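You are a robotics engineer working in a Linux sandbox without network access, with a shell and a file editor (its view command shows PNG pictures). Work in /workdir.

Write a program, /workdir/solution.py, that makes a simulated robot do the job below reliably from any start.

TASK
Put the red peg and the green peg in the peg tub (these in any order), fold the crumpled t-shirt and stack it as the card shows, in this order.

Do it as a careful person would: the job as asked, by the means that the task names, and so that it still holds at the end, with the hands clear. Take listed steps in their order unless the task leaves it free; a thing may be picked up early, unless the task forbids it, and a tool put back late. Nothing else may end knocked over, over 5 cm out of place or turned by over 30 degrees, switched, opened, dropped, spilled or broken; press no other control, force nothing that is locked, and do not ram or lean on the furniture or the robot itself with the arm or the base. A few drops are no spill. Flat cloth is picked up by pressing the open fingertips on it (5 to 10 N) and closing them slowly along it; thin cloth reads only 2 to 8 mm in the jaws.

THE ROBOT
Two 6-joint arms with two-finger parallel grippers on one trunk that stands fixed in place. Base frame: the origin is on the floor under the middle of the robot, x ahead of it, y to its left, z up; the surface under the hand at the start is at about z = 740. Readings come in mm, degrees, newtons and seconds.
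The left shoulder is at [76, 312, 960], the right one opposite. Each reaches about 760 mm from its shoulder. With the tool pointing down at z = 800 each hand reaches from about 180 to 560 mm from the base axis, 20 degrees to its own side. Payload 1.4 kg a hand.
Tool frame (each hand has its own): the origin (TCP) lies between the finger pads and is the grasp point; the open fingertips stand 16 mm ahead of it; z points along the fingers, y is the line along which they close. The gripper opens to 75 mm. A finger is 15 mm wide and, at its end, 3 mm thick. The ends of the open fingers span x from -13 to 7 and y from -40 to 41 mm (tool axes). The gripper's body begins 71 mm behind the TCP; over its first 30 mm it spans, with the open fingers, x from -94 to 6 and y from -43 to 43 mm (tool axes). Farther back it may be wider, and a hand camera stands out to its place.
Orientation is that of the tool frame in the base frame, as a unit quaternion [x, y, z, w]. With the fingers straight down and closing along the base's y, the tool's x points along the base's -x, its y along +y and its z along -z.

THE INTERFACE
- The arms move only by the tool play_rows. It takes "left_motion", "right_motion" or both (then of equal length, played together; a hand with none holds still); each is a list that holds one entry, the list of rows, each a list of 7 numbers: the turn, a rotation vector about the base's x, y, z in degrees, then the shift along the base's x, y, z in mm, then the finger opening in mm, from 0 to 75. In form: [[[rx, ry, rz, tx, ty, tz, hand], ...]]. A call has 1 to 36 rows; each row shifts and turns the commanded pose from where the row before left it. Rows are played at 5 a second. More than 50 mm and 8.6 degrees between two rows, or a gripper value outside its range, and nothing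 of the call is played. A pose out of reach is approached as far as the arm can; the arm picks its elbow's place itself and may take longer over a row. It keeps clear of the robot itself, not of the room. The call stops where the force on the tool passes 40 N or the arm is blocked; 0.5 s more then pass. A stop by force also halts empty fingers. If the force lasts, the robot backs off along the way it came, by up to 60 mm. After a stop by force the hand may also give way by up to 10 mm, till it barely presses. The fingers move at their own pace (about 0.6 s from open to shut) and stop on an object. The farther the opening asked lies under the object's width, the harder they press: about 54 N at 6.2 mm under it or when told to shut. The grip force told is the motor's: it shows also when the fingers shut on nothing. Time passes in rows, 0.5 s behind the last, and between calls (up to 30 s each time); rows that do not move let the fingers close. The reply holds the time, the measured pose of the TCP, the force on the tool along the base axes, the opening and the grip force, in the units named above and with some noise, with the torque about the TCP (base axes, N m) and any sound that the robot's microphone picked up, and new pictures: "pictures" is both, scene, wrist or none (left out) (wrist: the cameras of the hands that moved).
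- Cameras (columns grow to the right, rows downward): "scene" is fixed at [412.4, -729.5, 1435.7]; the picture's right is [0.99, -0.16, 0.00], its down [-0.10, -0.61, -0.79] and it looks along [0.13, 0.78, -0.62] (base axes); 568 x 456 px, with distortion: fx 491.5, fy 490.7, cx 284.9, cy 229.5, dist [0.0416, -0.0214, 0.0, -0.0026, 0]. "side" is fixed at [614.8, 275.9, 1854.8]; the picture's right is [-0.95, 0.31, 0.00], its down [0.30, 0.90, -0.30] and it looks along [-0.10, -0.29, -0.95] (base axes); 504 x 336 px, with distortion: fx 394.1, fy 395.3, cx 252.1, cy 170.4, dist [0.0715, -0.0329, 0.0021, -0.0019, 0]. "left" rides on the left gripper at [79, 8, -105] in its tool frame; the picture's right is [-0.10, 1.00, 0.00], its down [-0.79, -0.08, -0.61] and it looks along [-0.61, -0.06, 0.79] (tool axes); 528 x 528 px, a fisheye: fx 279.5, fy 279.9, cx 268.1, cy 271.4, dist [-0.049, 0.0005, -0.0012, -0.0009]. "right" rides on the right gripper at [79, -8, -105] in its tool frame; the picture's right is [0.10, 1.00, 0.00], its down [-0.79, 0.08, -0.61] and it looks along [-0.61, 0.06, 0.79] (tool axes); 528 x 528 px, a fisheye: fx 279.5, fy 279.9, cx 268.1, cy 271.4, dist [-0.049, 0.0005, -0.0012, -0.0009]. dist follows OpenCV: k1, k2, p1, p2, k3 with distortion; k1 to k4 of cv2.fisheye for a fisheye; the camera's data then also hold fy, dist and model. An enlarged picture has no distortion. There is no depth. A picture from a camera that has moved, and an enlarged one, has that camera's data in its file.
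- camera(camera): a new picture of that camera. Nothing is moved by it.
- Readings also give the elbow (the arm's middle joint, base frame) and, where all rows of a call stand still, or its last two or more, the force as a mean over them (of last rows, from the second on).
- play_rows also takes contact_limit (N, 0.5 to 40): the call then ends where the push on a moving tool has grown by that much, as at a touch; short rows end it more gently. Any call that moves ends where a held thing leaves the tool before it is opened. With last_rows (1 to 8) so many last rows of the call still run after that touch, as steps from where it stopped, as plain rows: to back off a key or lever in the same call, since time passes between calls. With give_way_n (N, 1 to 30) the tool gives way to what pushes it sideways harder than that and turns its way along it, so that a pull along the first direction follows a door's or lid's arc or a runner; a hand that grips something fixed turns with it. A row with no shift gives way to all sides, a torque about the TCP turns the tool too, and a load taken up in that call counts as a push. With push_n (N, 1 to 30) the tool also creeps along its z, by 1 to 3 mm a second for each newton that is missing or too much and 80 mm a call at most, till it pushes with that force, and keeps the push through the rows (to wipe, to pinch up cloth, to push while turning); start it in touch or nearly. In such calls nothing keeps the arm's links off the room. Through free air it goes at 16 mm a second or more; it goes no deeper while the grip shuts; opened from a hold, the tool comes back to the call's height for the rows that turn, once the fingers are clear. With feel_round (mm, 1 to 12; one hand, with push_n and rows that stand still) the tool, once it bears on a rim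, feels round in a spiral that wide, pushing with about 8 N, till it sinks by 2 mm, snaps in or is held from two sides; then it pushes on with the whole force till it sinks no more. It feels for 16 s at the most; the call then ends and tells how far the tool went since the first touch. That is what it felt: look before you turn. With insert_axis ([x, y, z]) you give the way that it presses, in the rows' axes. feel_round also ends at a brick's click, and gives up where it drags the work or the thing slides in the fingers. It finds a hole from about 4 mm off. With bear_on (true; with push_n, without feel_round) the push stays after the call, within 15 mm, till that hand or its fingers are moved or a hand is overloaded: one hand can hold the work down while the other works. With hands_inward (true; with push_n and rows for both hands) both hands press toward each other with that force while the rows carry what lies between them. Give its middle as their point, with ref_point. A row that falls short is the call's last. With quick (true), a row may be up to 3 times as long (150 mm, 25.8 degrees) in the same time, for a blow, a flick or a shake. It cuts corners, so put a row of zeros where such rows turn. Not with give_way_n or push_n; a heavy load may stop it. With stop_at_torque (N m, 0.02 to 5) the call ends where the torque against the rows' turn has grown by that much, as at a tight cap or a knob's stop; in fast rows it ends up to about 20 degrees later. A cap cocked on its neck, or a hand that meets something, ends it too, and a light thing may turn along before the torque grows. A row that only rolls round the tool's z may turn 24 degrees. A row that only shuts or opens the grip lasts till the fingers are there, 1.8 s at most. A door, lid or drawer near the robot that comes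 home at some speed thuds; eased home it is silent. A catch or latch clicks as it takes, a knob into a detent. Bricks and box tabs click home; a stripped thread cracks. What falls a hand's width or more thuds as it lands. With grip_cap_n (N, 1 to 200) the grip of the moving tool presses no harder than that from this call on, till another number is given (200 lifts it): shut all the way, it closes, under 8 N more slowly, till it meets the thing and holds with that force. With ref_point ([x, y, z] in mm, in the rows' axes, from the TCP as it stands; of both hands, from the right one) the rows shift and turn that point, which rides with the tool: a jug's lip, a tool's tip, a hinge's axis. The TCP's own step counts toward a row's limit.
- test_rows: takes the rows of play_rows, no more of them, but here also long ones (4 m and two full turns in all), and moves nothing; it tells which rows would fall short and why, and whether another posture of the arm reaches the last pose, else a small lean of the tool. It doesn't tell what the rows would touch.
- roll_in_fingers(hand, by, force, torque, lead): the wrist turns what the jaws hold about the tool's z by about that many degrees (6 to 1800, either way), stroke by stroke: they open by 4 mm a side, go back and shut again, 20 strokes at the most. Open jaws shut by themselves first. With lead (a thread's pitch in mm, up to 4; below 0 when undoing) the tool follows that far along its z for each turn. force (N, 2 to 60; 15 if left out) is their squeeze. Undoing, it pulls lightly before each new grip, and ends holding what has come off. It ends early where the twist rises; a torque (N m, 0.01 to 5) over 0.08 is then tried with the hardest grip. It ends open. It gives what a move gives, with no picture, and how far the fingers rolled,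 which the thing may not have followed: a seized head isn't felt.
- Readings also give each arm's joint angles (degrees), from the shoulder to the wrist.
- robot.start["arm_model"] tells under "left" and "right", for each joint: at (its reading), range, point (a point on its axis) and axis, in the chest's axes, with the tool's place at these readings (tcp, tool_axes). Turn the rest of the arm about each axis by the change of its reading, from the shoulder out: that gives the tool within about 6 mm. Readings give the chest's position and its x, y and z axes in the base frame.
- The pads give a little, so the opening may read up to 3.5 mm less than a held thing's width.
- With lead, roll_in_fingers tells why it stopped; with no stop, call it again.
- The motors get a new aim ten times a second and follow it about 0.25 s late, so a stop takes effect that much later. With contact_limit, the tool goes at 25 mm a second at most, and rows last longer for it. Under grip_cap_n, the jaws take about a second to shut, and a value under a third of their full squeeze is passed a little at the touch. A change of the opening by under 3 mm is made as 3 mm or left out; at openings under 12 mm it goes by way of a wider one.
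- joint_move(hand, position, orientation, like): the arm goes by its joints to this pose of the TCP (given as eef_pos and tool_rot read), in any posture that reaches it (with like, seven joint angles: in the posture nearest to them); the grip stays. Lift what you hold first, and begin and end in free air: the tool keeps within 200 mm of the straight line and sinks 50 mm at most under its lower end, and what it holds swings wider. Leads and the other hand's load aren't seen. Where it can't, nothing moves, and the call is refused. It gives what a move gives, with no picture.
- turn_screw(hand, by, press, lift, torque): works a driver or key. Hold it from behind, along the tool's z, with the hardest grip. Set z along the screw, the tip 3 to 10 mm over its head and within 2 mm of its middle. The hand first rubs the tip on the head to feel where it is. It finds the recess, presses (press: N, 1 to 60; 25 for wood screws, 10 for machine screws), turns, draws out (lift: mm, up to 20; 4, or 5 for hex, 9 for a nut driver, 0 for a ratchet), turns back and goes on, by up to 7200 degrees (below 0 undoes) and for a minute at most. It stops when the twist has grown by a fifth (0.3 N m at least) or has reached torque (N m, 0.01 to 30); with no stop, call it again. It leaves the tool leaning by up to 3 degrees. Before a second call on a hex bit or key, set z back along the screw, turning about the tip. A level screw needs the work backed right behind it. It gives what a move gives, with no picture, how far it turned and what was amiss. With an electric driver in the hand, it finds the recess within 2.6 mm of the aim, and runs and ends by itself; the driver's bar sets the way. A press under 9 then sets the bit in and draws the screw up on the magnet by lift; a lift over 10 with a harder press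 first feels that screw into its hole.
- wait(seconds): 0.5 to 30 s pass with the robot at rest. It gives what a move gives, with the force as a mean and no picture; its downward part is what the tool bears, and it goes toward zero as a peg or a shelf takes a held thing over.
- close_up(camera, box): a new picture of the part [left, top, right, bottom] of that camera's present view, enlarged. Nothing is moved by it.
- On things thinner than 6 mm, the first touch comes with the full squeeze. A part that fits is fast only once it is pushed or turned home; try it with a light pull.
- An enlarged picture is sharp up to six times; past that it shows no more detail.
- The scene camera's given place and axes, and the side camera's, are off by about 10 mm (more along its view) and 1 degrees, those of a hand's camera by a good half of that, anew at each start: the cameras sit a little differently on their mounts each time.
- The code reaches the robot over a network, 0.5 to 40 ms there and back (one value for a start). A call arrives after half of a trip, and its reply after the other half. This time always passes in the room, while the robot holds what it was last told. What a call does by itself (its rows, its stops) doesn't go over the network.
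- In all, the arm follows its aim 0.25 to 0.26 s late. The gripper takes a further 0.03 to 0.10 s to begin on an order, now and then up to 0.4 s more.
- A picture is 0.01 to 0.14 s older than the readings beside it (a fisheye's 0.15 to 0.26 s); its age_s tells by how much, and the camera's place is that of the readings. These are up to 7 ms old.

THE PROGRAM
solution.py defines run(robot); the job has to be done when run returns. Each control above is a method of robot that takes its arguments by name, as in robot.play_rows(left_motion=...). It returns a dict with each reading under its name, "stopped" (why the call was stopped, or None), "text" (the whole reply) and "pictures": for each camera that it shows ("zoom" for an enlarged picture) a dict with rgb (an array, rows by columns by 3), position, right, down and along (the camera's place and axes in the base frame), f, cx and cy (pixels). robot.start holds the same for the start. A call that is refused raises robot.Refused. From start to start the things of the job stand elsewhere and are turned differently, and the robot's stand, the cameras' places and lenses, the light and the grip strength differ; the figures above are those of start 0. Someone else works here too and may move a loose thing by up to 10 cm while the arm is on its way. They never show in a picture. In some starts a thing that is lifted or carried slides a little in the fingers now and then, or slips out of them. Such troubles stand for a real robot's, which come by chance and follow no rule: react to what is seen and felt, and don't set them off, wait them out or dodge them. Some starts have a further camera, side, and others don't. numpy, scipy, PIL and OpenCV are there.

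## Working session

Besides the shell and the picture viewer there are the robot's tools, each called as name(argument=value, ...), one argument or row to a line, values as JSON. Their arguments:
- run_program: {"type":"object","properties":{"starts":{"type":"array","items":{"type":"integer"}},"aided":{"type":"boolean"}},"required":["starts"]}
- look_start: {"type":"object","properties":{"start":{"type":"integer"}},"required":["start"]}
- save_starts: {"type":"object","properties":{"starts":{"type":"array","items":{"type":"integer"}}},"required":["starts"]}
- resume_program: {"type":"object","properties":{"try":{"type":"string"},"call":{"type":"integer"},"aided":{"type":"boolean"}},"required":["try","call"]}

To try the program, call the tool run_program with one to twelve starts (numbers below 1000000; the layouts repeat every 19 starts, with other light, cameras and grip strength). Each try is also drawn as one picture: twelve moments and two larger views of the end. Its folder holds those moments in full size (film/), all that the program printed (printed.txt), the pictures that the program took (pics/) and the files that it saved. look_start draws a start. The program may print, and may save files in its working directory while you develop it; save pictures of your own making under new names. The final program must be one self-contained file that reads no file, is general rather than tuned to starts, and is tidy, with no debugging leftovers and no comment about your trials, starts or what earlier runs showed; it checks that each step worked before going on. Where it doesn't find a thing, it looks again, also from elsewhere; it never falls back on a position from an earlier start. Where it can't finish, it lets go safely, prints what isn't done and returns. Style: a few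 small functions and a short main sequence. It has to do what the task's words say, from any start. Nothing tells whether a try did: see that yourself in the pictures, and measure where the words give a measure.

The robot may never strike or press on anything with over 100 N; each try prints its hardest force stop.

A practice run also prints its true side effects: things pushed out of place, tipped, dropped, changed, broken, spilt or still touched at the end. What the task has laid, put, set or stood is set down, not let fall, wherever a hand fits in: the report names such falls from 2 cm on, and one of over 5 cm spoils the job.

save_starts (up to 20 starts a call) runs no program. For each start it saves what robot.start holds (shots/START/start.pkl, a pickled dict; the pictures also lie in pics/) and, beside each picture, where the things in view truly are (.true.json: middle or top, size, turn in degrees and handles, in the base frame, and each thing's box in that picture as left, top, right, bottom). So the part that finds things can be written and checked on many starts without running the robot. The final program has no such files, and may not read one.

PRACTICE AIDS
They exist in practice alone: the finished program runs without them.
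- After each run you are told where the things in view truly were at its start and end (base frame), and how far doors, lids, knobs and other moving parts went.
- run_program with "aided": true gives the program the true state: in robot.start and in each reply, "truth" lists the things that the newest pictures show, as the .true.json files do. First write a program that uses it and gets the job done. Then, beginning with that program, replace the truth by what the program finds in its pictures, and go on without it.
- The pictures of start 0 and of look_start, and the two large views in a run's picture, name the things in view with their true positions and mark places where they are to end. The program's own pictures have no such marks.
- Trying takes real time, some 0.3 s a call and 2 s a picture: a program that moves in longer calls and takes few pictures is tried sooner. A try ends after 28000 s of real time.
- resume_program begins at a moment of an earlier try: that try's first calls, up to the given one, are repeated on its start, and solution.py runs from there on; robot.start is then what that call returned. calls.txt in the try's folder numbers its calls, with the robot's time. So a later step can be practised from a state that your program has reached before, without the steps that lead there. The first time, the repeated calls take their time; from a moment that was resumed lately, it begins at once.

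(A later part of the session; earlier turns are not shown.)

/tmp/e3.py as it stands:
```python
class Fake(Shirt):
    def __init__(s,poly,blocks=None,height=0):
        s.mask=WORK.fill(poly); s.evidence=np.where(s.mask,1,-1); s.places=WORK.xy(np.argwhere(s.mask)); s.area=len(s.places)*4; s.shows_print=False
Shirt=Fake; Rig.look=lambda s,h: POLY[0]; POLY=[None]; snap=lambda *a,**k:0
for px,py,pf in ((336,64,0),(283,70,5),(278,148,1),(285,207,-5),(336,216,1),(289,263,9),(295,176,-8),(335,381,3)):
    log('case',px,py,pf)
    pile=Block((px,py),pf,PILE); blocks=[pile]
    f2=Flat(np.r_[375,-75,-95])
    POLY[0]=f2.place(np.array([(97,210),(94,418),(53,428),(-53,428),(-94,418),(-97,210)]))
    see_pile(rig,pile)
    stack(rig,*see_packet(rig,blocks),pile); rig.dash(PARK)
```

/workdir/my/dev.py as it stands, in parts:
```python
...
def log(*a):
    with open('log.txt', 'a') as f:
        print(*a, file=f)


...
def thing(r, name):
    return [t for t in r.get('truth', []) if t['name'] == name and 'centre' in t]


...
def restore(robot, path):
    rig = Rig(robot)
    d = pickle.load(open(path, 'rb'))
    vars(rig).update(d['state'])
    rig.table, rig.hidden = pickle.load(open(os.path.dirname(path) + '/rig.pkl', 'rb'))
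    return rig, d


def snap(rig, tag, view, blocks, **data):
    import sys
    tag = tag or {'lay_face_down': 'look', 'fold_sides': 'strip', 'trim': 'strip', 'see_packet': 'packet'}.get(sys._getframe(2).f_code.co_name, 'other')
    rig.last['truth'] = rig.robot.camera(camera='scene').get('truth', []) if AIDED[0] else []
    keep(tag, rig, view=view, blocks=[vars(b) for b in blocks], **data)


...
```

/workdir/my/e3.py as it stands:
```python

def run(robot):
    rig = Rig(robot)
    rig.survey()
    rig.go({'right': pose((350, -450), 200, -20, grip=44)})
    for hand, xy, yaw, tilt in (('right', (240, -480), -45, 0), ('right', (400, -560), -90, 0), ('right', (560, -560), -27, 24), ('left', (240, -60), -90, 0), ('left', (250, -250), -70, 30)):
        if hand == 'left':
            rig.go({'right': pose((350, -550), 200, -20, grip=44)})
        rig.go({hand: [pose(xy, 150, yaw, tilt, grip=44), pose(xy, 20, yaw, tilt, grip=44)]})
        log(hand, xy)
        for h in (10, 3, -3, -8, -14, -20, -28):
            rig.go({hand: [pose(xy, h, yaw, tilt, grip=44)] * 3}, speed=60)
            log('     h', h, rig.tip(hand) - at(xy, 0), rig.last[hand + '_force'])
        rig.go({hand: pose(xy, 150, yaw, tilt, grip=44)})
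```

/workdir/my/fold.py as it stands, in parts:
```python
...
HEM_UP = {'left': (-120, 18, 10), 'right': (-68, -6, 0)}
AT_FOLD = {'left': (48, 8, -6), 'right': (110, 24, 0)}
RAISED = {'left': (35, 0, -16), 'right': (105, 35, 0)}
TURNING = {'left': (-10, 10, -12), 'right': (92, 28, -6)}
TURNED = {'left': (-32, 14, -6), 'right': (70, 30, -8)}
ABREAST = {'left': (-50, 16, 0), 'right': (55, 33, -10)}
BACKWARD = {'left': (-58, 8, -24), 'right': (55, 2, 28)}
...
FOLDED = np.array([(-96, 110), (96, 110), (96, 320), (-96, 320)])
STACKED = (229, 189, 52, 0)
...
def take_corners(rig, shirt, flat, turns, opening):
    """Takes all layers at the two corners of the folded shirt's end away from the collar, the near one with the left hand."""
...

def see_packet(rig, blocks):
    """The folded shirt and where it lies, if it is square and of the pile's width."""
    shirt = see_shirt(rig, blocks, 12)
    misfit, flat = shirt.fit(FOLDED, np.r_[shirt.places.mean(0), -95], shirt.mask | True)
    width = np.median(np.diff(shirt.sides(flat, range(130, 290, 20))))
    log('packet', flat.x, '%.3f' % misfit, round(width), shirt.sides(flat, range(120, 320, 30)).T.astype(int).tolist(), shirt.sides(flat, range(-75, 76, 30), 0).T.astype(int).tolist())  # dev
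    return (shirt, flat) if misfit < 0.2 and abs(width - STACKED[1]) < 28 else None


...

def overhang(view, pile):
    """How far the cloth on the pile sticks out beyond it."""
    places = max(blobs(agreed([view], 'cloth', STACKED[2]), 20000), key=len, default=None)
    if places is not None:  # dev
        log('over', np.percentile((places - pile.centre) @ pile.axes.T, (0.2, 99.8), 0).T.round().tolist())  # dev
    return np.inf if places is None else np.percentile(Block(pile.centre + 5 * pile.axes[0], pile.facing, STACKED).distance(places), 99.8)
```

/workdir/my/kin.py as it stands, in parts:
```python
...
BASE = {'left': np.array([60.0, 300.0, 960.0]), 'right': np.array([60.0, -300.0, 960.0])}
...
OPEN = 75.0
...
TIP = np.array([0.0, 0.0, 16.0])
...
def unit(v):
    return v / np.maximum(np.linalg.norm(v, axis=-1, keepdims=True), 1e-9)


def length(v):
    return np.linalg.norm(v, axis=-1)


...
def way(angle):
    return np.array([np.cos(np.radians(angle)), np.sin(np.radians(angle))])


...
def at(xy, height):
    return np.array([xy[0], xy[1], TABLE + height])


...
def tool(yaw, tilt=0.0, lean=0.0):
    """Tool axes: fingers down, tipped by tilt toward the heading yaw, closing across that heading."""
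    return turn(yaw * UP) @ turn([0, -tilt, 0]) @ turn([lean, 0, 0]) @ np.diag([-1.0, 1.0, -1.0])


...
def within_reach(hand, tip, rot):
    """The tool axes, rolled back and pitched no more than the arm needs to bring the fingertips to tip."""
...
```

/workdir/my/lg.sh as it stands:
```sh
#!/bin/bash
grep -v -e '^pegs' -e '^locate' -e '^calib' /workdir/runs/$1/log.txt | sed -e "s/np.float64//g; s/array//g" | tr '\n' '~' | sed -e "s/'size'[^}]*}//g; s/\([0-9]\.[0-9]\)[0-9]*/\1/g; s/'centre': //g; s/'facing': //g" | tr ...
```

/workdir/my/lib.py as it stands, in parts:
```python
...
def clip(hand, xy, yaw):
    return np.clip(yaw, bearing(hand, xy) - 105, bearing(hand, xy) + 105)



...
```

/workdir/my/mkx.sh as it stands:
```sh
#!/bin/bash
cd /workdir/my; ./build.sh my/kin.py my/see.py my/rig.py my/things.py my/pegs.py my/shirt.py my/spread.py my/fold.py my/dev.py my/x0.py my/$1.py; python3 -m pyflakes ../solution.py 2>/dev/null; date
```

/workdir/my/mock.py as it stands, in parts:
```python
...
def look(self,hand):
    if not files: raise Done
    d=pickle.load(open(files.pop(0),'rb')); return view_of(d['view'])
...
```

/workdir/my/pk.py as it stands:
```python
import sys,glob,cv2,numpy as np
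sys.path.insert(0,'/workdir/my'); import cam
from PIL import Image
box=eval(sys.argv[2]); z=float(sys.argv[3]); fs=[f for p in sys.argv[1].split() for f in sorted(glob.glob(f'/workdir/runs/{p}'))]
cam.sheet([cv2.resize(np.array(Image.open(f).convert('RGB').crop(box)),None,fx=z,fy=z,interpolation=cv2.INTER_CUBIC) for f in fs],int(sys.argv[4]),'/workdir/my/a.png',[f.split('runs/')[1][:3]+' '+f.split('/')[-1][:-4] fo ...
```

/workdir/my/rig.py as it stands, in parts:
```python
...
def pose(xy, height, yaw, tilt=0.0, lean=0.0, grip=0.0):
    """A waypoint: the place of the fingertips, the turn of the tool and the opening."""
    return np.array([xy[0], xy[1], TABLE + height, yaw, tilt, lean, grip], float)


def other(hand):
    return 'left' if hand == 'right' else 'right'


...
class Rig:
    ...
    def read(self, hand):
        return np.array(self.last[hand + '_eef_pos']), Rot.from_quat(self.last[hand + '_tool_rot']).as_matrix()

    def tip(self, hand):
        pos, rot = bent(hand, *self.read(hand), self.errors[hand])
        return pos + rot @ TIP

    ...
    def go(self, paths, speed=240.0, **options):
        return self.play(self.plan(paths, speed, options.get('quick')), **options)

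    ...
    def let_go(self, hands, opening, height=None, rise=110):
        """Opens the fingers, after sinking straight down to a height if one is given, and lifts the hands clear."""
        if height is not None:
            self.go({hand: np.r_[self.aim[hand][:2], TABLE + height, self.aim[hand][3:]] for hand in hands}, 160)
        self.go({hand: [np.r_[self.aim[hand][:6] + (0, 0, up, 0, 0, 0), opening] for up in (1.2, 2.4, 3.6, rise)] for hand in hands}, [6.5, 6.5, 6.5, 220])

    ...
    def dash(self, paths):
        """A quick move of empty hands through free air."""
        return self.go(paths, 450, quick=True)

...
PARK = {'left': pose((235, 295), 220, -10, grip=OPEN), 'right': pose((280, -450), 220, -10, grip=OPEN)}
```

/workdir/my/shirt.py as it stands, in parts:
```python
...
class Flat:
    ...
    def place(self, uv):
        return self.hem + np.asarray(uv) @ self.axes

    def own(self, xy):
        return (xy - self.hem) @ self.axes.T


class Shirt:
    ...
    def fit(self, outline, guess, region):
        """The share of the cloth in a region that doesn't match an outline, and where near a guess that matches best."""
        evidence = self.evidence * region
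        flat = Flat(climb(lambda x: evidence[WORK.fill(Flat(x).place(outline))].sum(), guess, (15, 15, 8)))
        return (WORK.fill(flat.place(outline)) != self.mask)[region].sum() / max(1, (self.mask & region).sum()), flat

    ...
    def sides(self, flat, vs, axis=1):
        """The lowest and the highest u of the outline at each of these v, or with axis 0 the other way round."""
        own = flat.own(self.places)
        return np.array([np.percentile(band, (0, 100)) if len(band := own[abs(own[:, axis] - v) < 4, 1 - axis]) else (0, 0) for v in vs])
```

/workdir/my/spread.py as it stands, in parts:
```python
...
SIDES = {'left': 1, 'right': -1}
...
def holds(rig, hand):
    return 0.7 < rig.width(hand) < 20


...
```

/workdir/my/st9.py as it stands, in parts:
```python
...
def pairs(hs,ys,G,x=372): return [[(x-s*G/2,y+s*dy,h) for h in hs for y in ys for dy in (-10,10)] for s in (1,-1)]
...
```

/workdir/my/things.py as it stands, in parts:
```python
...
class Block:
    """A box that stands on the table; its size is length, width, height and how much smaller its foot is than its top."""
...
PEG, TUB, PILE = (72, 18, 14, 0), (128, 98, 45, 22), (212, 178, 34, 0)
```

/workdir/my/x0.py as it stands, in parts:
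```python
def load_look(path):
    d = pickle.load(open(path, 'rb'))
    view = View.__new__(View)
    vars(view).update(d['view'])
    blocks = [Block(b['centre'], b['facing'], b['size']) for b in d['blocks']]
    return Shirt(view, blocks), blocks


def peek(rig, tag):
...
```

View /workdir/my/a.png

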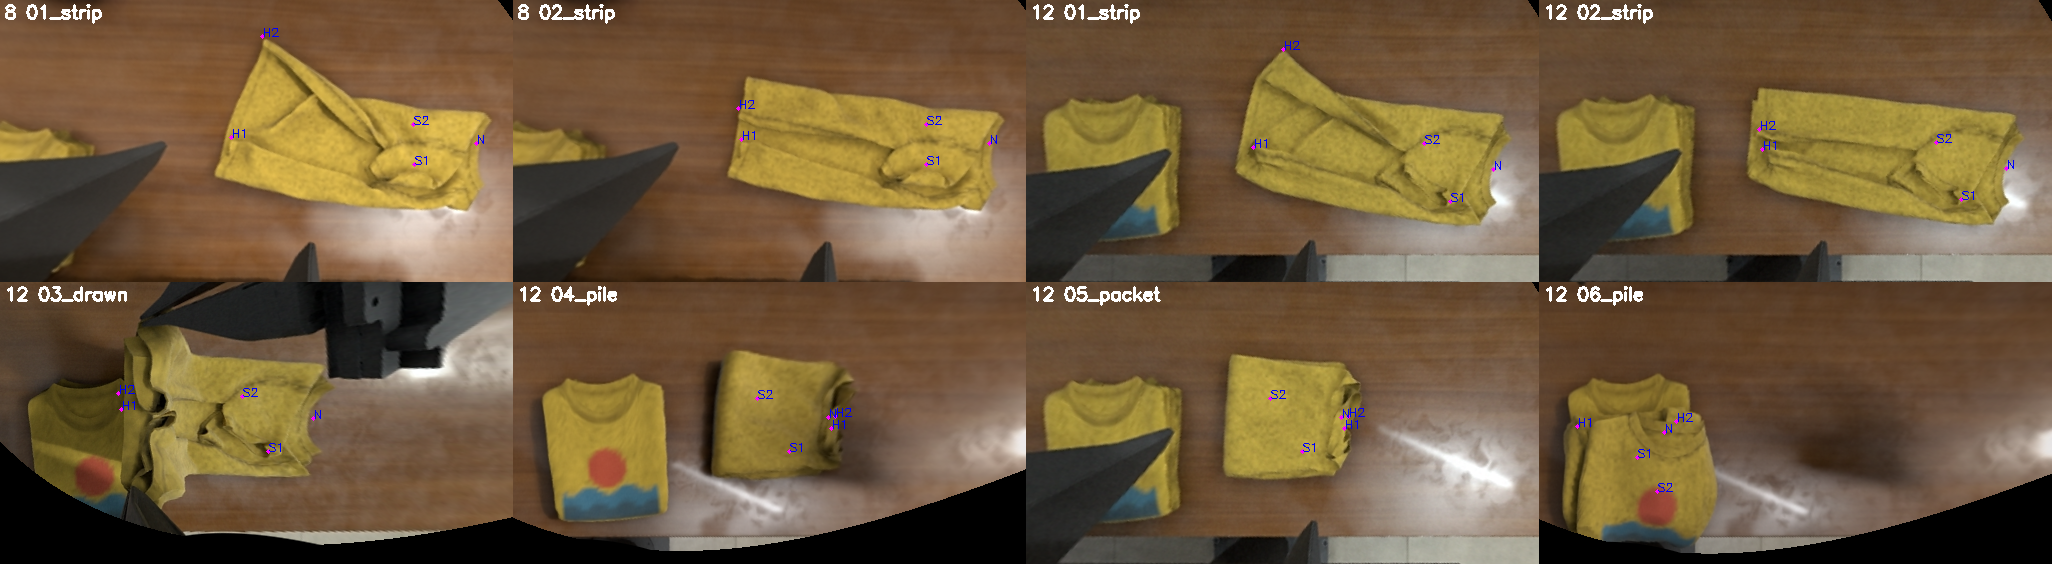

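```bash
cd /workdir; my/lg.sh 039_start3 230 | head -24; my/lg.sh 038_start3 230 | grep -A4 '^pinch' | tail -5; ls runs/041_start12/film; tail -22 runs/041_start12/calls.txt | tr '\n' ';'; python3 my/pk.py '039_start3/p0*.png' '(60,60,360,330)' 1.3 4
```

```text
[332.8 128.7] 4.5
  [228.8|118] l [279  75 891] e[ 4  1 -4  0  0  1] F[ 4 -1 -3] w2.4 f54 r [448  49 898] e[-2  1  3  0  0  0] F[-11  -7  -2] w1.2 f54
## g0 t=228.8 top 894.0 [[323, -43, 751], [373, -62, 742], [356, 16, 789], [378, 45, 794], [356, -37, 745]] H-H 54 S-S 36
  [230.9|135] l [324 181 899] e[ 1 -2 -1  0  0  1] F[-1 -1  0] w2.4 f54 r [468  94 899] e[-2 -1 -1  0  0  0] F[9 7 2] w1.2 f54
## g1 t=230.9 top 903.0 [[284, 25, 787], [360, -5, 744], [358, 77, 814], [390, 96, 806], [335, 22, 758]] H-H 92 S-S 38
  [232.7|149] l [433 234 909] e[-2 -3 -1  0  0  0] F[-7  0 -2] w2.4 f54 r [502  84 910] e[-4  1  0  0  0  1] F[-4 -3 -2] w1.2 f54
## g2 t=232.7 top 913.0 [[322, 133, 788], [356, 48, 785], [410, 132, 814], [448, 130, 809], [353, 90, 783]] H-H 91 S-S 38
  [234.0|160] l [536 228 919] e[-4  0  0  0  0  1] F[-11   2  -3] w2.4 f54 r [552  68 921] e[-2  4  1  0  0  1] F[1 1 0] w1.2 f54
## g3 t=234.0 top 923.0 [[430, 180, 788], [432, 90, 790], [504, 148, 809], [537, 134, 811], [443, 131, 784]] H-H 90 S-S 35
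  [235.3|171] l [443 220 939] e[-3  1 -1  0  1  0] F[ 7 -1  2] w2.4 f54 r [460  60 936] e[ 2  2 -4  0  0  0] F[-4 -4 -2] w1.2 f54
## g4 t=235.3 top 941.0 [[430, 179, 787], [439, 90, 791], [459, 148, 805], [478, 129, 829], [446, 134, 783]] H-H 89 S-S 36
  [236.8|183] l [313 208 916] e[-2 -1 -3  0  0  0] F[ 5 -2  2] w2.4 f54 r [326  49 916] e[-3  1 -4  0  0  1] F[3 4 1] w1.2 f54
## g5 t=236.8 top 919.0 [[420, 190, 791], [434, 76, 787], [352, 136, 794], [350, 117, 808], [443, 130, 786]] H-H 114 S-S 23
  [239.2|201] l [243 202 802] e[ 4  0  2  0 -1  0] F[3 0 0] w2.4 f54 r [255  42 803] e[ 3  0  3  0 -1  0] F[1 0 0] w1.2 f54
## g6 t=239.2 top 820.0 [[405, 189, 802], [431, 75, 790], [349, 135, 786], [339, 114, 797], [433, 137, 789]] H-H 117 S-S 25
  [241.1|216] l [239 202 907] e[ 1  1 -3  0  0  0] F[ 0  0 -2] w34.4 f0 r [248  39 908] e[-3 -3 -2  0  0  0] F[ 4  3 -1] w34.4 f0
  [242.9|217] l [234 295 957] e[ 0  0 -3  0  0  0] F[-2  0 -2] w75.2 f0 r [ 278 -452  954] e[-2 -2 -6  0 -1  0] F[-4  4 -4] w75.2 f0
## end t=242.9 top 820.0 [[405, 189, 801], [431, 75, 789], [349, 135, 786], [340, 114, 796], [436, 137, 789]] H-H 117 S-S 24
  [244.2|220] l [ 419  137 1042] e[11 -2  2  0 -1  0] F[-6  3 -6] w75.2 f0
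## 9 end t=245.2 open 0.3 top 820.0 [[405, 189, 801], [431, 75, 789], [349, 135, 786], [340, 114, 796], [436, 137, 789]]
[{'name': 'yellow t-shirt', [326.0, 130.0, 795.0], 'corners': [[404.0, 230.0, 794.0], [221.0, 218.0, 796.0], [249.0, 23.0, 800.0], [457.0, 58.0, 797.0]], 'top_z': 820.0, 'own_corners': [[405.0, 189.0, 801.0], [431.0, 75.0, 789.0],
pinch {'left': ([299.9, -79.9, 740. ,  48. ,   8. ,  -6. ,  44. ]), 'right': ([ 484.1, -115.9,  740. ,  110. ,   24. ,    0. ,   44. ])}
  [223.2|775] l [300 -84 753] e[ 1 -5 11 -1 -1  0] F[-1  1  5] w44.4 f0 r [ 485 -114  753] e[ 1  2 11  0  0  0] F[1 0 5] w44.0 f1
  [225.0|795] l [308 -92 757] e[  8 -12  14  -3  -2   0] F[-1  2  3] w2.4 f55 r [ 483 -114  752] e[-1  2  9  1  0  0] F[0 0 4] w1.2 f54
## 3 held t=226.0 open 0.2 top 791.0 [[341, -273, 757], [396, -299, 742], [383, -185, 764], [405, -166, 745], [374, -270, 742]]
  [227.2|822] l [ 304 -104  811] e[ 0  3 -9  0  0  0] F[-1  6 -2] w2.4 f54 r [ 478 -109  815] e[-2 -1 -5  0  1  0] F[-4 -1 -3] w1.2 f54
00_0s.png
01_19s.png
02_43s.png
03_65s.png
04_83s.png
05_105s.png
06_128s.png
07_154s.png
08_175s.png
09_206s.png
10_231s.png
11_246s.png
144 215.2 s camera;145 217.2 s play_rows;146 218.2 s wait;147 218.2 s camera;148 218.4 s camera;149 219.8 s play_rows;150 220.8 s play_rows;151 222.1 s play_rows;152 223.9 s play_rows;153 225.2 s play_rows;154 226.5 s play_rows;155 228.2 s play_rows;156 229.6 s play_rows;157 230.9 s play_rows;158 232.6 s play_rows;159 240.4 s play_rows;160 241.1 s play_rows;161 242.8 s play_rows;162 244.6 s play_rows;163 245.6 s wait;164 245.6 s camera;165 245.8 s camera;
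```

View /workdir/my/a.png

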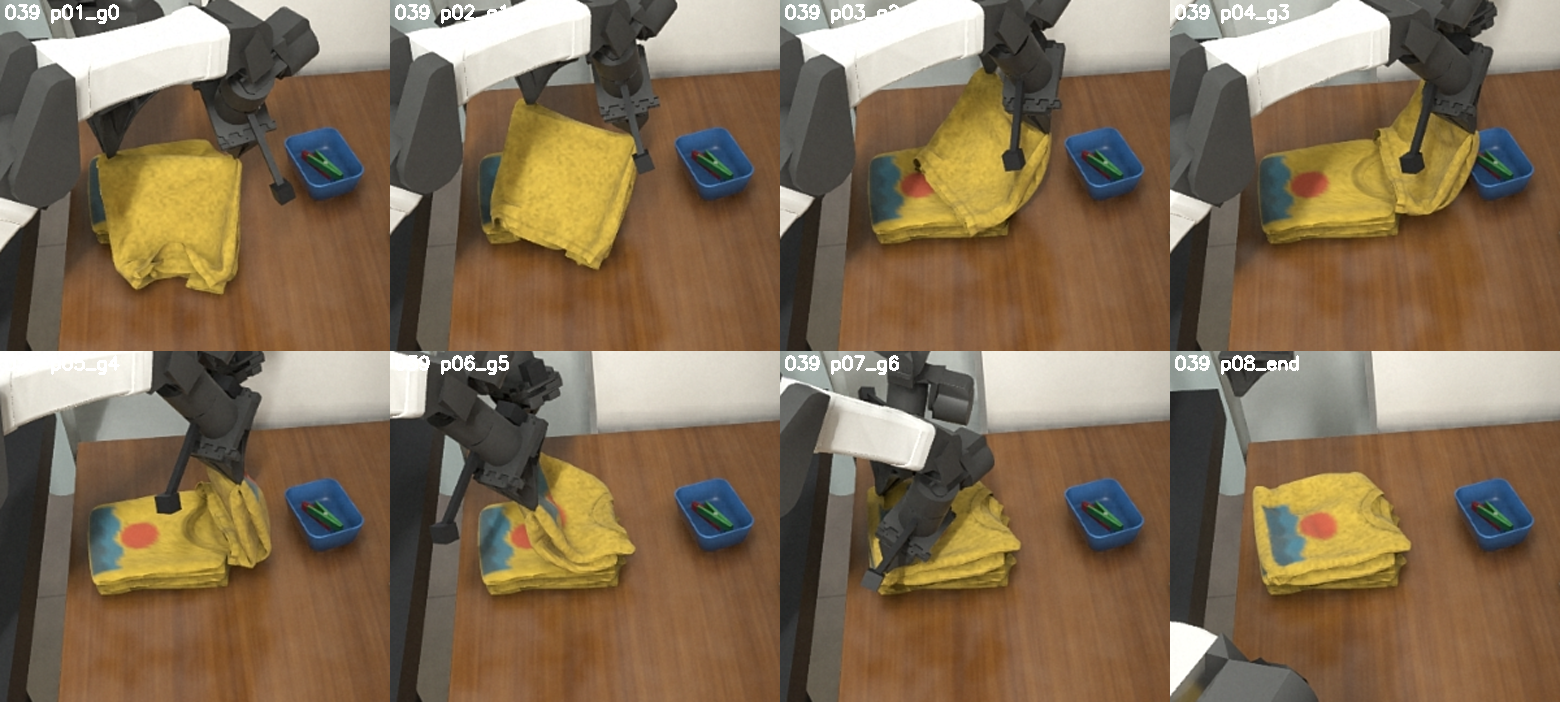

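```bash
cd /workdir; for s in 0 1 2 3 4 6 7 8 11 12 15 17; do echo "$s $(my/lg.sh 037_start$s 230 | sed -n '/^packet/,/^stack/p' | grep -c '^pinch') $(my/lg.sh 037_start$s 230 | grep -B1 '^stack' | head -1)"; done
python3 - <<'E'
p='/workdir/my/fold.py'; s=open(p).read()
a=s.index("def see_packet("); b=s.index("def overhang(")
s=s[:a]+'''def look_down(rig, hand, xy):
    """A view from straight above a place."""
    rig.dash({hand: pose(xy + (65, 0), 300, 0, grip=OPEN), other(hand): PARK[other(hand)]})
    return rig.look(hand)


def see_packet(rig, fold, blocks):
    """The folded shirt and where it lies, if it is square and of the pile's width."""
    view = look_down(rig, 'right', fold)
    snap(rig, 'packet', view, blocks)  # dev
    shirt = Shirt(view, blocks, 18)
    misfit, flat = shirt.fit(FOLDED, np.r_[shirt.places.mean(0), -95], shirt.mask | True)
    width = np.median(np.diff(shirt.sides(flat, range(130, 290, 20))))
    log('packet', flat.x, '%.3f' % misfit, round(width), shirt.sides(flat, range(120, 320, 30)).T.astype(int).tolist(), shirt.sides(flat, range(-75, 76, 30), 0).T.astype(int).tolist())  # dev
    return (shirt, flat) if misfit < 0.2 and abs(width - STACKED[1]) < 28 else None


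def see_pile(rig, pile):
    view = look_down(rig, 'left', pile.centre - (40, 0))
    snap(rig, 'pile', view, [pile])  # dev
    return view


def swing(rig, steps, gap):
    """Takes both hands through steps (middle, height, heading from the right hand to the left, the tools' turns); tells whether they still hold the shirt."""
    return rig.go({hand: [pose(np.maximum(middle + side * gap / 2 * way(across), (185, -np.inf)), height, *turns[hand]) for middle, height, across, turns in steps]
                   for hand, side in SIDES.items()}, 180) and all(holds(rig, hand) for hand in BASE)


def roll_onto(rig, pile, blocks):
    """Drags the shirt, held at its fold, onto the pile till its collar is at the pile's, and rolls it over; its end stays down, which keeps the flaps shut."""
    left, right = rig.tip('left')[:2], rig.tip('right')[:2]
    start, gap, across = (left + right) / 2, length(left - right) + 6, pile.facing + 90
    if not swing(rig, [(start + (0, 5), 80, 180, AT_FOLD), (start + (-10, 50), 152, 180, RAISED)], gap):
        return False
    view = rig.look('left')
    snap(rig, 'trail', view, blocks)  # dev
    trail = start[1] + 50 - np.percentile(Shirt(view, blocks, 6).places[:, 1], 1)
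    log('stack', start, gap, round(trail), pile.centre, pile.facing, across)  # dev
    far = np.clip(100 + trail, 190, 260)
    over = lambda ahead, aside=0: pile.centre + (ahead, aside) @ pile.axes
    legs = ([(over(25, -70), 160, 172, RAISED), (over(65, 0), 170, across + 55, TURNING), (over(135, 12), 180, across + 18, TURNED), (over(far), 194, across, ABREAST)],
            [(over(120), 200, across, ABREAST), (over(-10), 180, across, ABREAST), (over(-65), 115, across, BACKWARD), (over(-94), 60, across, BACKWARD)])
    return all(swing(rig, leg, gap) and not peek(rig, 'leg') for leg in legs)


def stack(rig, shirt, flat, pile, blocks):
    if not take_corners(rig, shirt, flat, AT_FOLD, 44):
        return False
    log('held', flat.own(rig.tip('left')[:2]), flat.own(rig.tip('right')[:2]))  # dev
    laid = roll_onto(rig, pile, blocks)
    rig.let_go(BASE, 34, None if laid else 80)
    return laid


'''+s[b:]
s=s.replace("AT_FOLD = {'left': (48, 8, -6), 'right': (110, 24, 0)}","AT_FOLD = {'left': (48, 8, -10), 'right': (110, 22, 10)}")
open(p,'w').write(s)
E
cat > my/x4.py <<'E'


def main(robot):
    path = '/workdir/runs/041_start12/k05_packet.pkl'
    rig, d = restore(robot, path)
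    shirt, blocks = load_look(path)
    pile = Block((327.2, 88.5), 5.5, PILE)
    packet = see_packet(rig, np.array([385, -85]), blocks)
    log('stacked', packet and stack(rig, *packet, pile, blocks))
    log('overhang', overhang(see_pile(rig, pile), pile))
    log(thing(rig.last, 'yellow t-shirt'))
E
my/mkx.sh x4; sed -i 's/stack(rig,\*see_packet(rig,blocks),pile)/stack(rig,*see_packet(rig,np.array([385,-85]),blocks),pile,blocks)/; s/snap=lambda \*a,\*\*k:0/snap=peek=lambda *a,**k:0/' /tmp/e3.py; python3 my/mock.py "$(cat /tmp/e3.py)"; grep 'case\|SLACK\|GAP' /tmp/mock_start16/log.txt | sed 's/.*f0 / /' | cut -c1-320; cat my/st9.py | head -30
```

```text
0 3 
1 1   [237.0|2441] l [ 308 -106  758] e[ 11 -14  14  -3  -2   0] F[ 2 -2  2] w4.1 f59 r [ 467 -114  750] e[-2 -1  9  0  1  0] F[-3 -1  3] w3.7 f59
2 1   [231.6|2264] l [ 288 -132  752] e[  9 -12  13  -3  -2   0] F[ 0 -1  3] w8.4 f44 r [ 461 -109  750] e[ 0 -1  9  0  0  0] F[-2  0  3] w1.8 f52
3 1   [224.6|2321] l [ 297 -107  757] e[  8 -12  12  -3  -2   0] F[-2  4  3] w3.2 f54 r [ 457 -125  752] e[-6  0  9  0  1  0] F[0 1 6] w4.0 f54
4 3 
6 1   [468.6|3598] l [ 292 -116  761] e[ 11 -14  14  -3  -2   1] F[1 0 3] w4.5 f35 r [ 477 -114  752] e[ 2 -1  7  0  0  0] F[0 0 4] w1.7 f57
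7 1   [367.7|3161] l [ 301 -130  758] e[ 13 -14  13  -3  -3   0] F[ 2 -2  3] w6.5 f50 r [ 432 -101  753] e[-6  0  9  0  1 -1] F[-2  0  4] w4.1 f51
8 3 
11 3 
12 1   [222.1|2094] l [ 286 -107  753] e[ 11 -13  13  -3  -2   1] F[ 1 -1  3] w7.1 f24 r [ 437 -115  749] e[-8 -2  9 -1  2 -1] F[-1 -2  5] w3.1 f57
15 1   [253.5|2455] l [ 323 -109  756] e[ 13 -14  13  -3  -3   0] F[ 1 -2  3] w7.5 f19 r [ 472 -107  752] e[-3  0  9  0  1 -1] F[0 0 4] w2.2 f51
17 1   [227.3|2313] l [291 -92 750] e[  8 -11  11  -2  -2   0] F[ 2 -1  3] w4.4 f58 r [ 476 -109  752] e[-3  0 10  0  1  0] F[2 0 4] w3.3 f58
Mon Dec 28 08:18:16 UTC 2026
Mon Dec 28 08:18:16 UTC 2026
case 336 64 0
  GAP 21 2 [283 -75 819  48   8 -10   0] [464 -75 819 109  21  10   0]
case 283 70 5
  GAP 22 2 [283 -75 819  48   8  -9   0] [464 -75 819 110  22  10   0]
case 278 148 1
  GAP 22 2 [283 -75 819  48   7  -9   0] [464 -75 819 110  22   9   0]
case 285 207 -5
  GAP 22 2 [283 -75 819  47   7 -10   0] [464 -75 819 110  21   9   0]
case 336 216 1
  GAP 22 2 [283 -75 819  48   7  -9   0] [464 -75 819 109  22  10   0]
case 289 263 9
  GAP 22 2 [283 -75 819  47   7 -10   0] [464 -75 819 110  21   9   0]
case 295 176 -8
  GAP 22 2 [283 -75 819  48   8 -10   0] [464 -75 819 110  22  10   0]
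case 335 381 3
  GAP 22 2 [283 -75 819  47   8  -9   0] [464 -75 819 109  21   9   0]
  SLACK right 23 [579 306 931] -4 SLACK right 24 [599 304 933] -10
import sys; sys.path.insert(0,"/workdir/my"); from st1 import *
from multiprocessing import Pool
caps=C['caps_of']; X=C['X']; segd=C['segd']
def opts(hand,ranges,spots):
    out=[]
    for y,t,l in itertools.product(*ranges):
        ps=[fixed(hand,P(s[:2],s[2],y,t,l)) for s in spots]
        if min(sl(hand,p) for p in ps)>=1.5 and all(abs(p[5])<13 for p in ps if p[2]<745):
            c=[caps(hand,p) for p in ps]; out.append(((y,t,l),np.array([q[0] for q in c]),np.array([q[1] for q in c])))
    return out
def search(a):
    nm,LS,RS,lo,ro=a
    Ls=opts('left',lo,LS); Rs=opts('right',ro,RS); res=[]
    for l in Ls:
        for r in Rs:
            g=(segd(l[1][:,:,None],l[2][:,:,None],r[1][:,None],r[2][:,None])-X[:,6][:,None]-X[:,6][None]).min((1,2))
            res.append((round(g.min()),l[0],r[0],np.int32(g).tolist()))
    return nm,sorted(res,key=lambda r:-min(r[0],36)+(abs(r[1][1])+abs(r[2][1]))/6+(abs(r[1][2])+abs(r[2][2]))/3)[:5]
def pairs(hs,ys,G,x=372): return [[(x-s*G/2,y+s*dy,h) for h in hs for y in ys for dy in (-10,10)] for s in (1,-1)]
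if __name__=='__main__':
  for nm,out in Pool(2).imap(search,[('hem',*pairs((0,85),(-130,-205),150),((-150,-135,-120,-105),range(0,33,8),(0,6,12)),((-75,-60,-45),range(-24,9,8),(0,-6,6))),
     ('fold',*pairs((0,85),(-75,-110),155),((30,38,46,54),range(-8,33,8),(0,-6,-12)),((105,112,120,128),range(0,33,8),(0,6,12))),
     ('raised',*pairs((180,260),(-95,-130),155),((15,30,45),range(-8,33,8),(0,-10,-20,-30)),((90,105,120,135),range(0,41,10),(0,-10,-20,10))),
     ('hem up',[(297,95,170),(297,-60,195),(297,-90,195),(297,-100,90)],[(447,95,170),(447,-60,195),(447,-90,195),(447,-100,90)],((-135,-120),range(-16,25,8),(0,10,20,30)),((-75,-60,-45),range(-32,9,8),(0,10,20))),
     ('hem over',[(297,-215,110),(297,-275,25),(297,-275,80)],[(447,-215,110),(447,-275,25),(447,-275,80)],((-135,-120),range(0,41,8),(0,10,20,30)),((-75,-60,-45),range(-16,9,8),(0,10,20)))]):
    print(nm)
    for r in out: print('   ',r)
```

```bash
cd /workdir; cat > /tmp/s10.py <<'E'
import sys; sys.path.insert(0,"/workdir/my"); from st9 import *
for nm,out in Pool(2).imap(search,[('old',*pairs((0,85),(-75,-110),168,380),((48,),(8,),(-6,)),((110,),(24,),(0,))),
  ('new',*pairs((0,85),(-75,-110),168,380),((48,),(8,),(-10,)),((110,),(22,),(10,))),
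  ('lean',*pairs((0,85),(-75,-110),168,380),((30,38,46,54),range(-8,25,4),(-9,)),((105,112,120,128),range(8,37,4),(9,))),
  ('lean6',*pairs((0,85),(-75,-110),168,380),((30,38,46,54),range(-8,25,4),(-6,)),((105,112,120,128),range(8,37,4),(6,)))]):
    print(nm)
    for r in out: print('   ',r)
E
python3 /tmp/s10.py
```

```text
old
    (46, (48, 8, -6), (110, 24, 0), [45, 53, 45, 53, 45, 53, 45, 53])
new
    (12, (48, 8, -10), (110, 22, 10), [46, 72, 47, 72, 12, 35, 13, 37])
lean
    (36, (54, -8, -9), (105, 8, 9), [49, 53, 49, 53, 35, 52, 40, 53])
    (38, (54, -4, -9), (105, 12, 9), [54, 59, 54, 59, 37, 57, 37, 59])
    (39, (38, 0, -9), (105, 20, 9), [50, 53, 50, 53, 38, 53, 39, 53])
    (36, (46, -8, -9), (105, 12, 9), [44, 48, 44, 48, 36, 48, 41, 48])
    (39, (46, -4, -9), (105, 16, 9), [49, 54, 49, 54, 38, 54, 44, 54])
lean6
    (39, (46, 0, -6), (105, 16, 6), [45, 46, 45, 46, 38, 46, 41, 46])
    (36, (46, 0, -6), (112, 16, 6), [39, 43, 39, 43, 36, 43, 36, 43])
    (37, (54, -4, -6), (105, 12, 6), [45, 50, 45, 50, 36, 48, 41, 49])
    (36, (54, -4, -6), (112, 12, 6), [39, 46, 39, 46, 36, 46, 39, 46])
    (41, (54, 0, -6), (105, 16, 6), [50, 56, 50, 56, 42, 54, 41, 56])
```

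```bash
cd /workdir; sed -i "s/AT_FOLD = {'left': (48, 8, -10), 'right': (110, 22, 10)}/AT_FOLD = {'left': (46, -3, -9), 'right': (105, 16, 9)}/" my/fold.py; my/mkx.sh x4;  python3 my/mock.py "$(cat /tmp/e3.py)"; grep 'case\|SLACK\|GAP' /tmp/mock_start16/log.txt | sed 's/.*f0 / /' | cut -c1-320 | head -12
```

```text
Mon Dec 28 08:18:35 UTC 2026
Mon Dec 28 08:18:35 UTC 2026
case 336 64 0
case 283 70 5
case 278 148 1
case 285 207 -5
case 336 216 1
case 289 263 9
case 295 176 -8
case 335 381 3
  SLACK right 23 [579 306 931] -4 SLACK right 24 [599 304 933] -10
```

resume_program(
  try="041_start12",
  call=148,
  aided=true,
)

```text
start 12: the program ran to its end; ended at 224 s after 8 calls; force stops 0; side effects: green peg was let fall 3 cm into its place; picture: runs/042_start12/film.png
truly, at the start (base frame, mm): red peg middle [578.0, 63.0, 747.0], turned 88.0 degrees; peg tub top [690.0, 37.0, 744.0], turned -78.0 degrees; green peg middle [407.0, -87.0, 747.0], turned -104.0 degrees; yellow t-shirt middle [485.0, -233.0, 768.0], its own corners (two of the hem, then the upper outer ends) [[442.0, -269.0, 741.0], [435.0, -154.0, 742.0], [428.0, -157.0, 742.0], [516.0, -274.0, 741.0]], the middle of its top edge [558.0, -213.0, 745.0], 19% lying open; folded yellow t-shirt middle [330.0, 93.0, 771.0], turned -86.0 degrees; folded yellow t-shirt middle [344.0, 88.0, 750.0], turned -88.0 degrees
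truly, at the end (base frame, mm): red peg middle [691.0, 43.0, 751.0], turned 148.0 degrees; peg tub top [688.0, 36.0, 744.0], turned -77.0 degrees; green peg middle [697.0, 11.0, 751.0], turned -28.0 degrees; yellow t-shirt middle [378.0, -172.0, 753.0], its own corners (two of the hem, then the upper outer ends) [[365.0, -270.0, 743.0], [385.0, -276.0, 744.0], [328.0, -203.0, 758.0], [414.0, -152.0, 745.0]], the middle of its top edge [383.0, -266.0, 742.0], 26% lying open; folded yellow t-shirt middle [330.0, 93.0, 771.0], turned -86.0 degrees; folded yellow t-shirt middle [344.0, 88.0, 750.0], turned -88.0 degrees
```

```bash
cd /workdir; my/lg.sh 042_start12 330; H=18 G="(230,-340),(560,10)" python3 my/show.py 0.7 2 'runs/042_start12/k*packet.pkl'
```

```text
  [220.2|298] r [ 451  -85 1041] e[0 0 1 0 0 0] F[-8 -4 -5] w75.0 f0 l [235 296 962] e[0 1 2 0 0 0] F[ 1 -1  1] w74.8 f0
## 1 packet t=221.2 open 0.2 top 780.0 [[365, -270, 743], [385, -276, 744], [328, -203, 758], [414, -152, 745], [383, -266, 742]]
packet [ 377.8 -183.6  -96. ] 0.5 136 [[-64, -61, -50, -36, -21, -6, 12], [97, 96, 95, 94, 95, 98, 93]] [[0, 113, 112, 111, 111, 110], [0, 197, 258, 306, 321, 316]]
stacked None
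  [223.0|306] l [ 352   88 1041] e[-1 -1  1  0  0  0] F[-4  4 -5] w74.8 f0 r [ 282 -449  957] e[ 1  1 -3  0  0  0] F[1 0 2] w75.0 f0
## 2 pile t=224.0 open 0.2 top 780.0 [[365, -270, 743], [385, -276, 744], [328, -203, 758], [414, -152, 745], [383, -266, 742]]
over [[-66.0, 119.0], [-355.0, -145.0]]
overhang 260.1
[{'name': 'yellow t-shirt', [378.0, -172.0, 753.0], 'corners': [[289.0, -81.0, 750.0], [289.0, -249.0, 746.0], [459.0, -274.0, 745.0], [475.0, -92.0, 768.0]], 'top_z': 780.0, 'own_corners': [[365.0, -270.0, 743.0], [385.0, -276.0, 744.0], [328.0, -203.0, 758.0], [414.0, -152.0, 745.0]], 'lies_open': 0.2, 'neck': [383.0, -266.0, 
```

View /workdir/my/a.png

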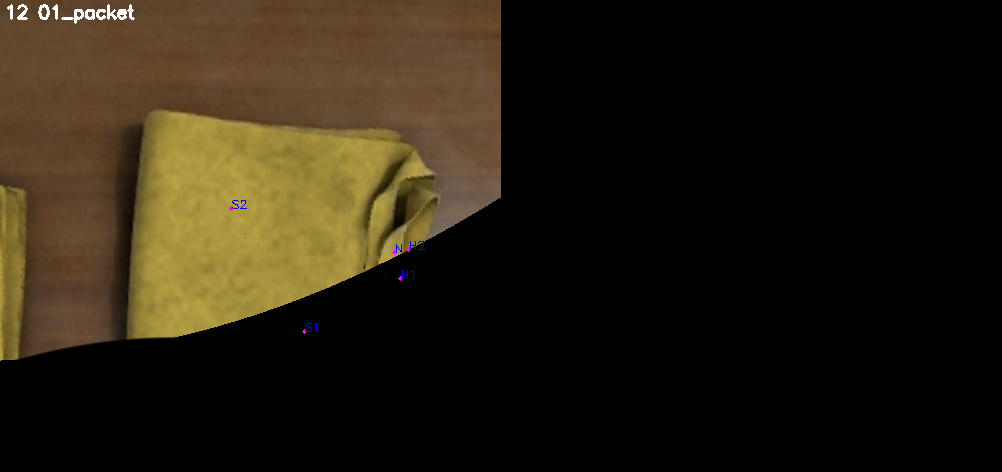

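```bash
cd /workdir; cat > /tmp/cov.py <<'E'
exec(''.join(open(f'/workdir/my/{n}.py').read() for n in ('kin','see','rig')))
np.set_printoptions(suppress=True,precision=0)
def cover(hand,wp,pts):
    R=within_reach(hand,wp[:3],tool(*wp[3:6])); s=1 if hand=='left' else -1
    c=wp[:3]-R@TIP+R@np.array([79,8*s,-105]); ax=R@np.array([-.61,-.06*s,.79])
    d=unit(pts-c); own=d@R; fing=np.degrees(np.arctan2(-own[:,0],own[:,2]))
    return c,np.degrees(np.arccos(d@ax)).max().round(),fing.max().round(), np.degrees(np.arccos(-R[2,2])).round()
for f in ((385,-85),(350,-130),(400,-60)):
  pts=np.array([at(np.array(f)+(i,j),18) for i in (-125,115) for j in (15,-250)])
  for off,h,yaw in (((20,-40),260,-25),((10,-45),270,-35),((0,-60),260,-45),((10,-20),270,-10),((0,-30),280,-20)):
    print(f,off,h,yaw,cover('right',pose(np.array(f)+off,h,yaw),pts))
for f in ((336,64),(283,70),(278,148),(289,263),(335,381)):
  pts=np.array([at(np.array(f)+(i,j),50) for i in (-150,150) for j in (125,-125)])
  for off,h,yaw in (((25,0),300,0),((0,0),300,0),((10,0),280,0)):
    print(f,off,h,yaw,cover('left',pose(np.array(f)+off,h,yaw),pts))
E
python3 /tmp/cov.py
```

```text
(385, -85) (20, -40) 260 -25 (array([ 318., -105., 1114.]), np.float64(53.0), np.float64(33.0), np.float64(6.0))
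(385, -85) (10, -45) 270 -35 (array([ 314.,  -97., 1125.]), np.float64(51.0), np.float64(36.0), np.float64(6.0))
(385, -85) (0, -60) 260 -45 (array([ 317.,  -98., 1119.]), np.float64(49.0), np.float64(39.0), np.float64(3.0))
(385, -85) (10, -20) 270 -10 (array([ 300., -108., 1120.]), np.float64(59.0), np.float64(28.0), np.float64(9.0))
(385, -85) (0, -30) 280 -20 (array([ 293., -104., 1131.]), np.float64(53.0), np.float64(32.0), np.float64(9.0))
(350, -130) (20, -40) 260 -25 (array([ 290., -146., 1118.]), np.float64(51.0), np.float64(34.0), np.float64(2.0))
(350, -130) (10, -45) 270 -35 (array([ 283., -139., 1127.]), np.float64(50.0), np.float64(36.0), np.float64(4.0))
(350, -130) (0, -60) 260 -45 (array([ 287., -140., 1121.]), np.float64(48.0), np.float64(39.0), np.float64(1.0))
(350, -130) (10, -20) 270 -10 (array([ 272., -149., 1125.]), np.float64(56.0), np.float64(29.0), np.float64(5.0))
(350, -130) (0, -30) 280 -20 (array([ 262., -146., 1134.]), np.float64(51.0), np.float64(33.0), np.float64(6.0))
(400, -60) (20, -40) 260 -25 (array([ 329.,  -83., 1111.]), np.float64(54.0), np.float64(33.0), np.float64(9.0))
(400, -60) (10, -45) 270 -35 (array([ 326.,  -74., 1124.]), np.float64(52.0), np.float64(36.0), np.float64(8.0))
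(400, -60) (0, -60) 260 -45 (array([ 329.,  -75., 1118.]), np.float64(50.0), np.float64(38.0), np.float64(5.0))
(400, -60) (10, -20) 270 -10 (array([ 312.,  -86., 1116.]), np.float64(60.0), np.float64(27.0), np.float64(11.0))
(400, -60) (0, -30) 280 -20 (array([ 305.,  -82., 1129.]), np.float64(54.0), np.float64(32.0), np.float64(11.0))
(336, 64) (25, 0) 300 0 (array([ 261.,   89., 1142.]), np.float64(66.0), np.float64(23.0), np.float64(14.0))
(336, 64) (0, 0) 300 0 (array([ 239.,   87., 1145.]), np.float64(61.0), np.float64(27.0), np.float64(12.0))
(336, 64) (10, 0) 280 0 (array([ 252.,   84., 1129.]), np.float64(61.0), np.float64(28.0), np.float64(9.0))
(283, 70) (25, 0) 300 0 (array([ 213.,   93., 1147.]), np.float64(63.0), np.float64(25.0), np.float64(11.0))
(283, 70) (0, 0) 300 0 (array([ 190.,   92., 1149.]), np.float64(59.0), np.float64(28.0), np.float64(10.0))
(283, 70) (10, 0) 280 0 (array([ 205.,   87., 1133.]), np.float64(59.0), np.float64(30.0), np.float64(6.0))
(278, 148) (25, 0) 300 0 (array([ 208.,  166., 1148.]), np.float64(63.0), np.float64(24.0), np.float64(9.0))
(278, 148) (0, 0) 300 0 (array([ 184.,  166., 1149.]), np.float64(59.0), np.float64(28.0), np.float64(9.0))
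(278, 148) (10, 0) 280 0 (array([ 201.,  161., 1135.]), np.float64(58.0), np.float64(30.0), np.float64(4.0))
(289, 263) (25, 0) 300 0 (array([ 218.,  274., 1147.]), np.float64(62.0), np.float64(23.0), np.float64(9.0))
(289, 263) (0, 0) 300 0 (array([ 192.,  274., 1146.]), np.float64(59.0), np.float64(26.0), np.float64(9.0))
(289, 263) (10, 0) 280 0 (array([ 212.,  272., 1135.]), np.float64(57.0), np.float64(30.0), np.float64(4.0))
(335, 381) (25, 0) 300 0 (array([ 262.,  384., 1146.]), np.float64(62.0), np.float64(23.0), np.float64(10.0))
(335, 381) (0, 0) 300 0 (array([ 238.,  384., 1147.]), np.float64(58.0), np.float64(26.0), np.float64(9.0))
(335, 381) (10, 0) 280 0 (array([ 256.,  386., 1134.]), np.float64(57.0), np.float64(29.0), np.float64(5.0))
```

```bash
cd /workdir; python3 - <<'E'
p='/workdir/my/fold.py'; s=open(p).read()
s=s.replace('''def look_down(rig, hand, xy):
    """A view from straight above a place."""
    rig.dash({hand: pose(xy + (65, 0), 300, 0, grip=OPEN), other(hand): PARK[other(hand)]})''','''def look_down(rig, hand, xy, yaw):
    """A view from above a place."""
    rig.dash({hand: pose(xy, 275, yaw, grip=OPEN), other(hand): PARK[other(hand)]})''')
s=s.replace("look_down(rig, 'right', fold)","look_down(rig, 'right', fold + (15, -25), -25)").replace("look_down(rig, 'left', pile.centre - (40, 0))","look_down(rig, 'left', pile.centre, 0)")
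open(p,'w').write(s)
E
my/mkx.sh x4
```

```text
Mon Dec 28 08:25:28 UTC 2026
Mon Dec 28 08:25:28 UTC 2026
```

resume_program(
  try="041_start12",
  call=148,
  aided=true,
)

```text
start 12: the program ran to its end; ended at 241 s after 19 calls; force stops 0; side effects: green peg was let fall 3 cm into its place; picture: runs/043_start12/film.png
truly, at the start (base frame, mm): red peg middle [578.0, 63.0, 747.0], turned 88.0 degrees; peg tub top [690.0, 37.0, 744.0], turned -78.0 degrees; green peg middle [407.0, -87.0, 747.0], turned -104.0 degrees; yellow t-shirt middle [485.0, -233.0, 768.0], its own corners (two of the hem, then the upper outer ends) [[442.0, -269.0, 741.0], [435.0, -154.0, 742.0], [428.0, -157.0, 742.0], [516.0, -274.0, 741.0]], the middle of its top edge [558.0, -213.0, 745.0], 19% lying open; folded yellow t-shirt middle [330.0, 93.0, 771.0], turned -86.0 degrees; folded yellow t-shirt middle [344.0, 88.0, 750.0], turned -88.0 degrees
truly, at the end (base frame, mm): red peg middle [691.0, 43.0, 751.0], turned 148.0 degrees; peg tub top [688.0, 36.0, 744.0], turned -77.0 degrees; green peg middle [697.0, 11.0, 751.0], turned -28.0 degrees; yellow t-shirt middle [378.0, -169.0, 752.0], its own corners (two of the hem, then the upper outer ends) [[369.0, -269.0, 744.0], [390.0, -275.0, 743.0], [329.0, -201.0, 758.0], [413.0, -149.0, 745.0]], the middle of its top edge [387.0, -264.0, 742.0], 25% lying open; folded yellow t-shirt middle [330.0, 93.0, 771.0], turned -86.0 degrees; folded yellow t-shirt middle [344.0, 88.0, 750.0], turned -88.0 degrees
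```

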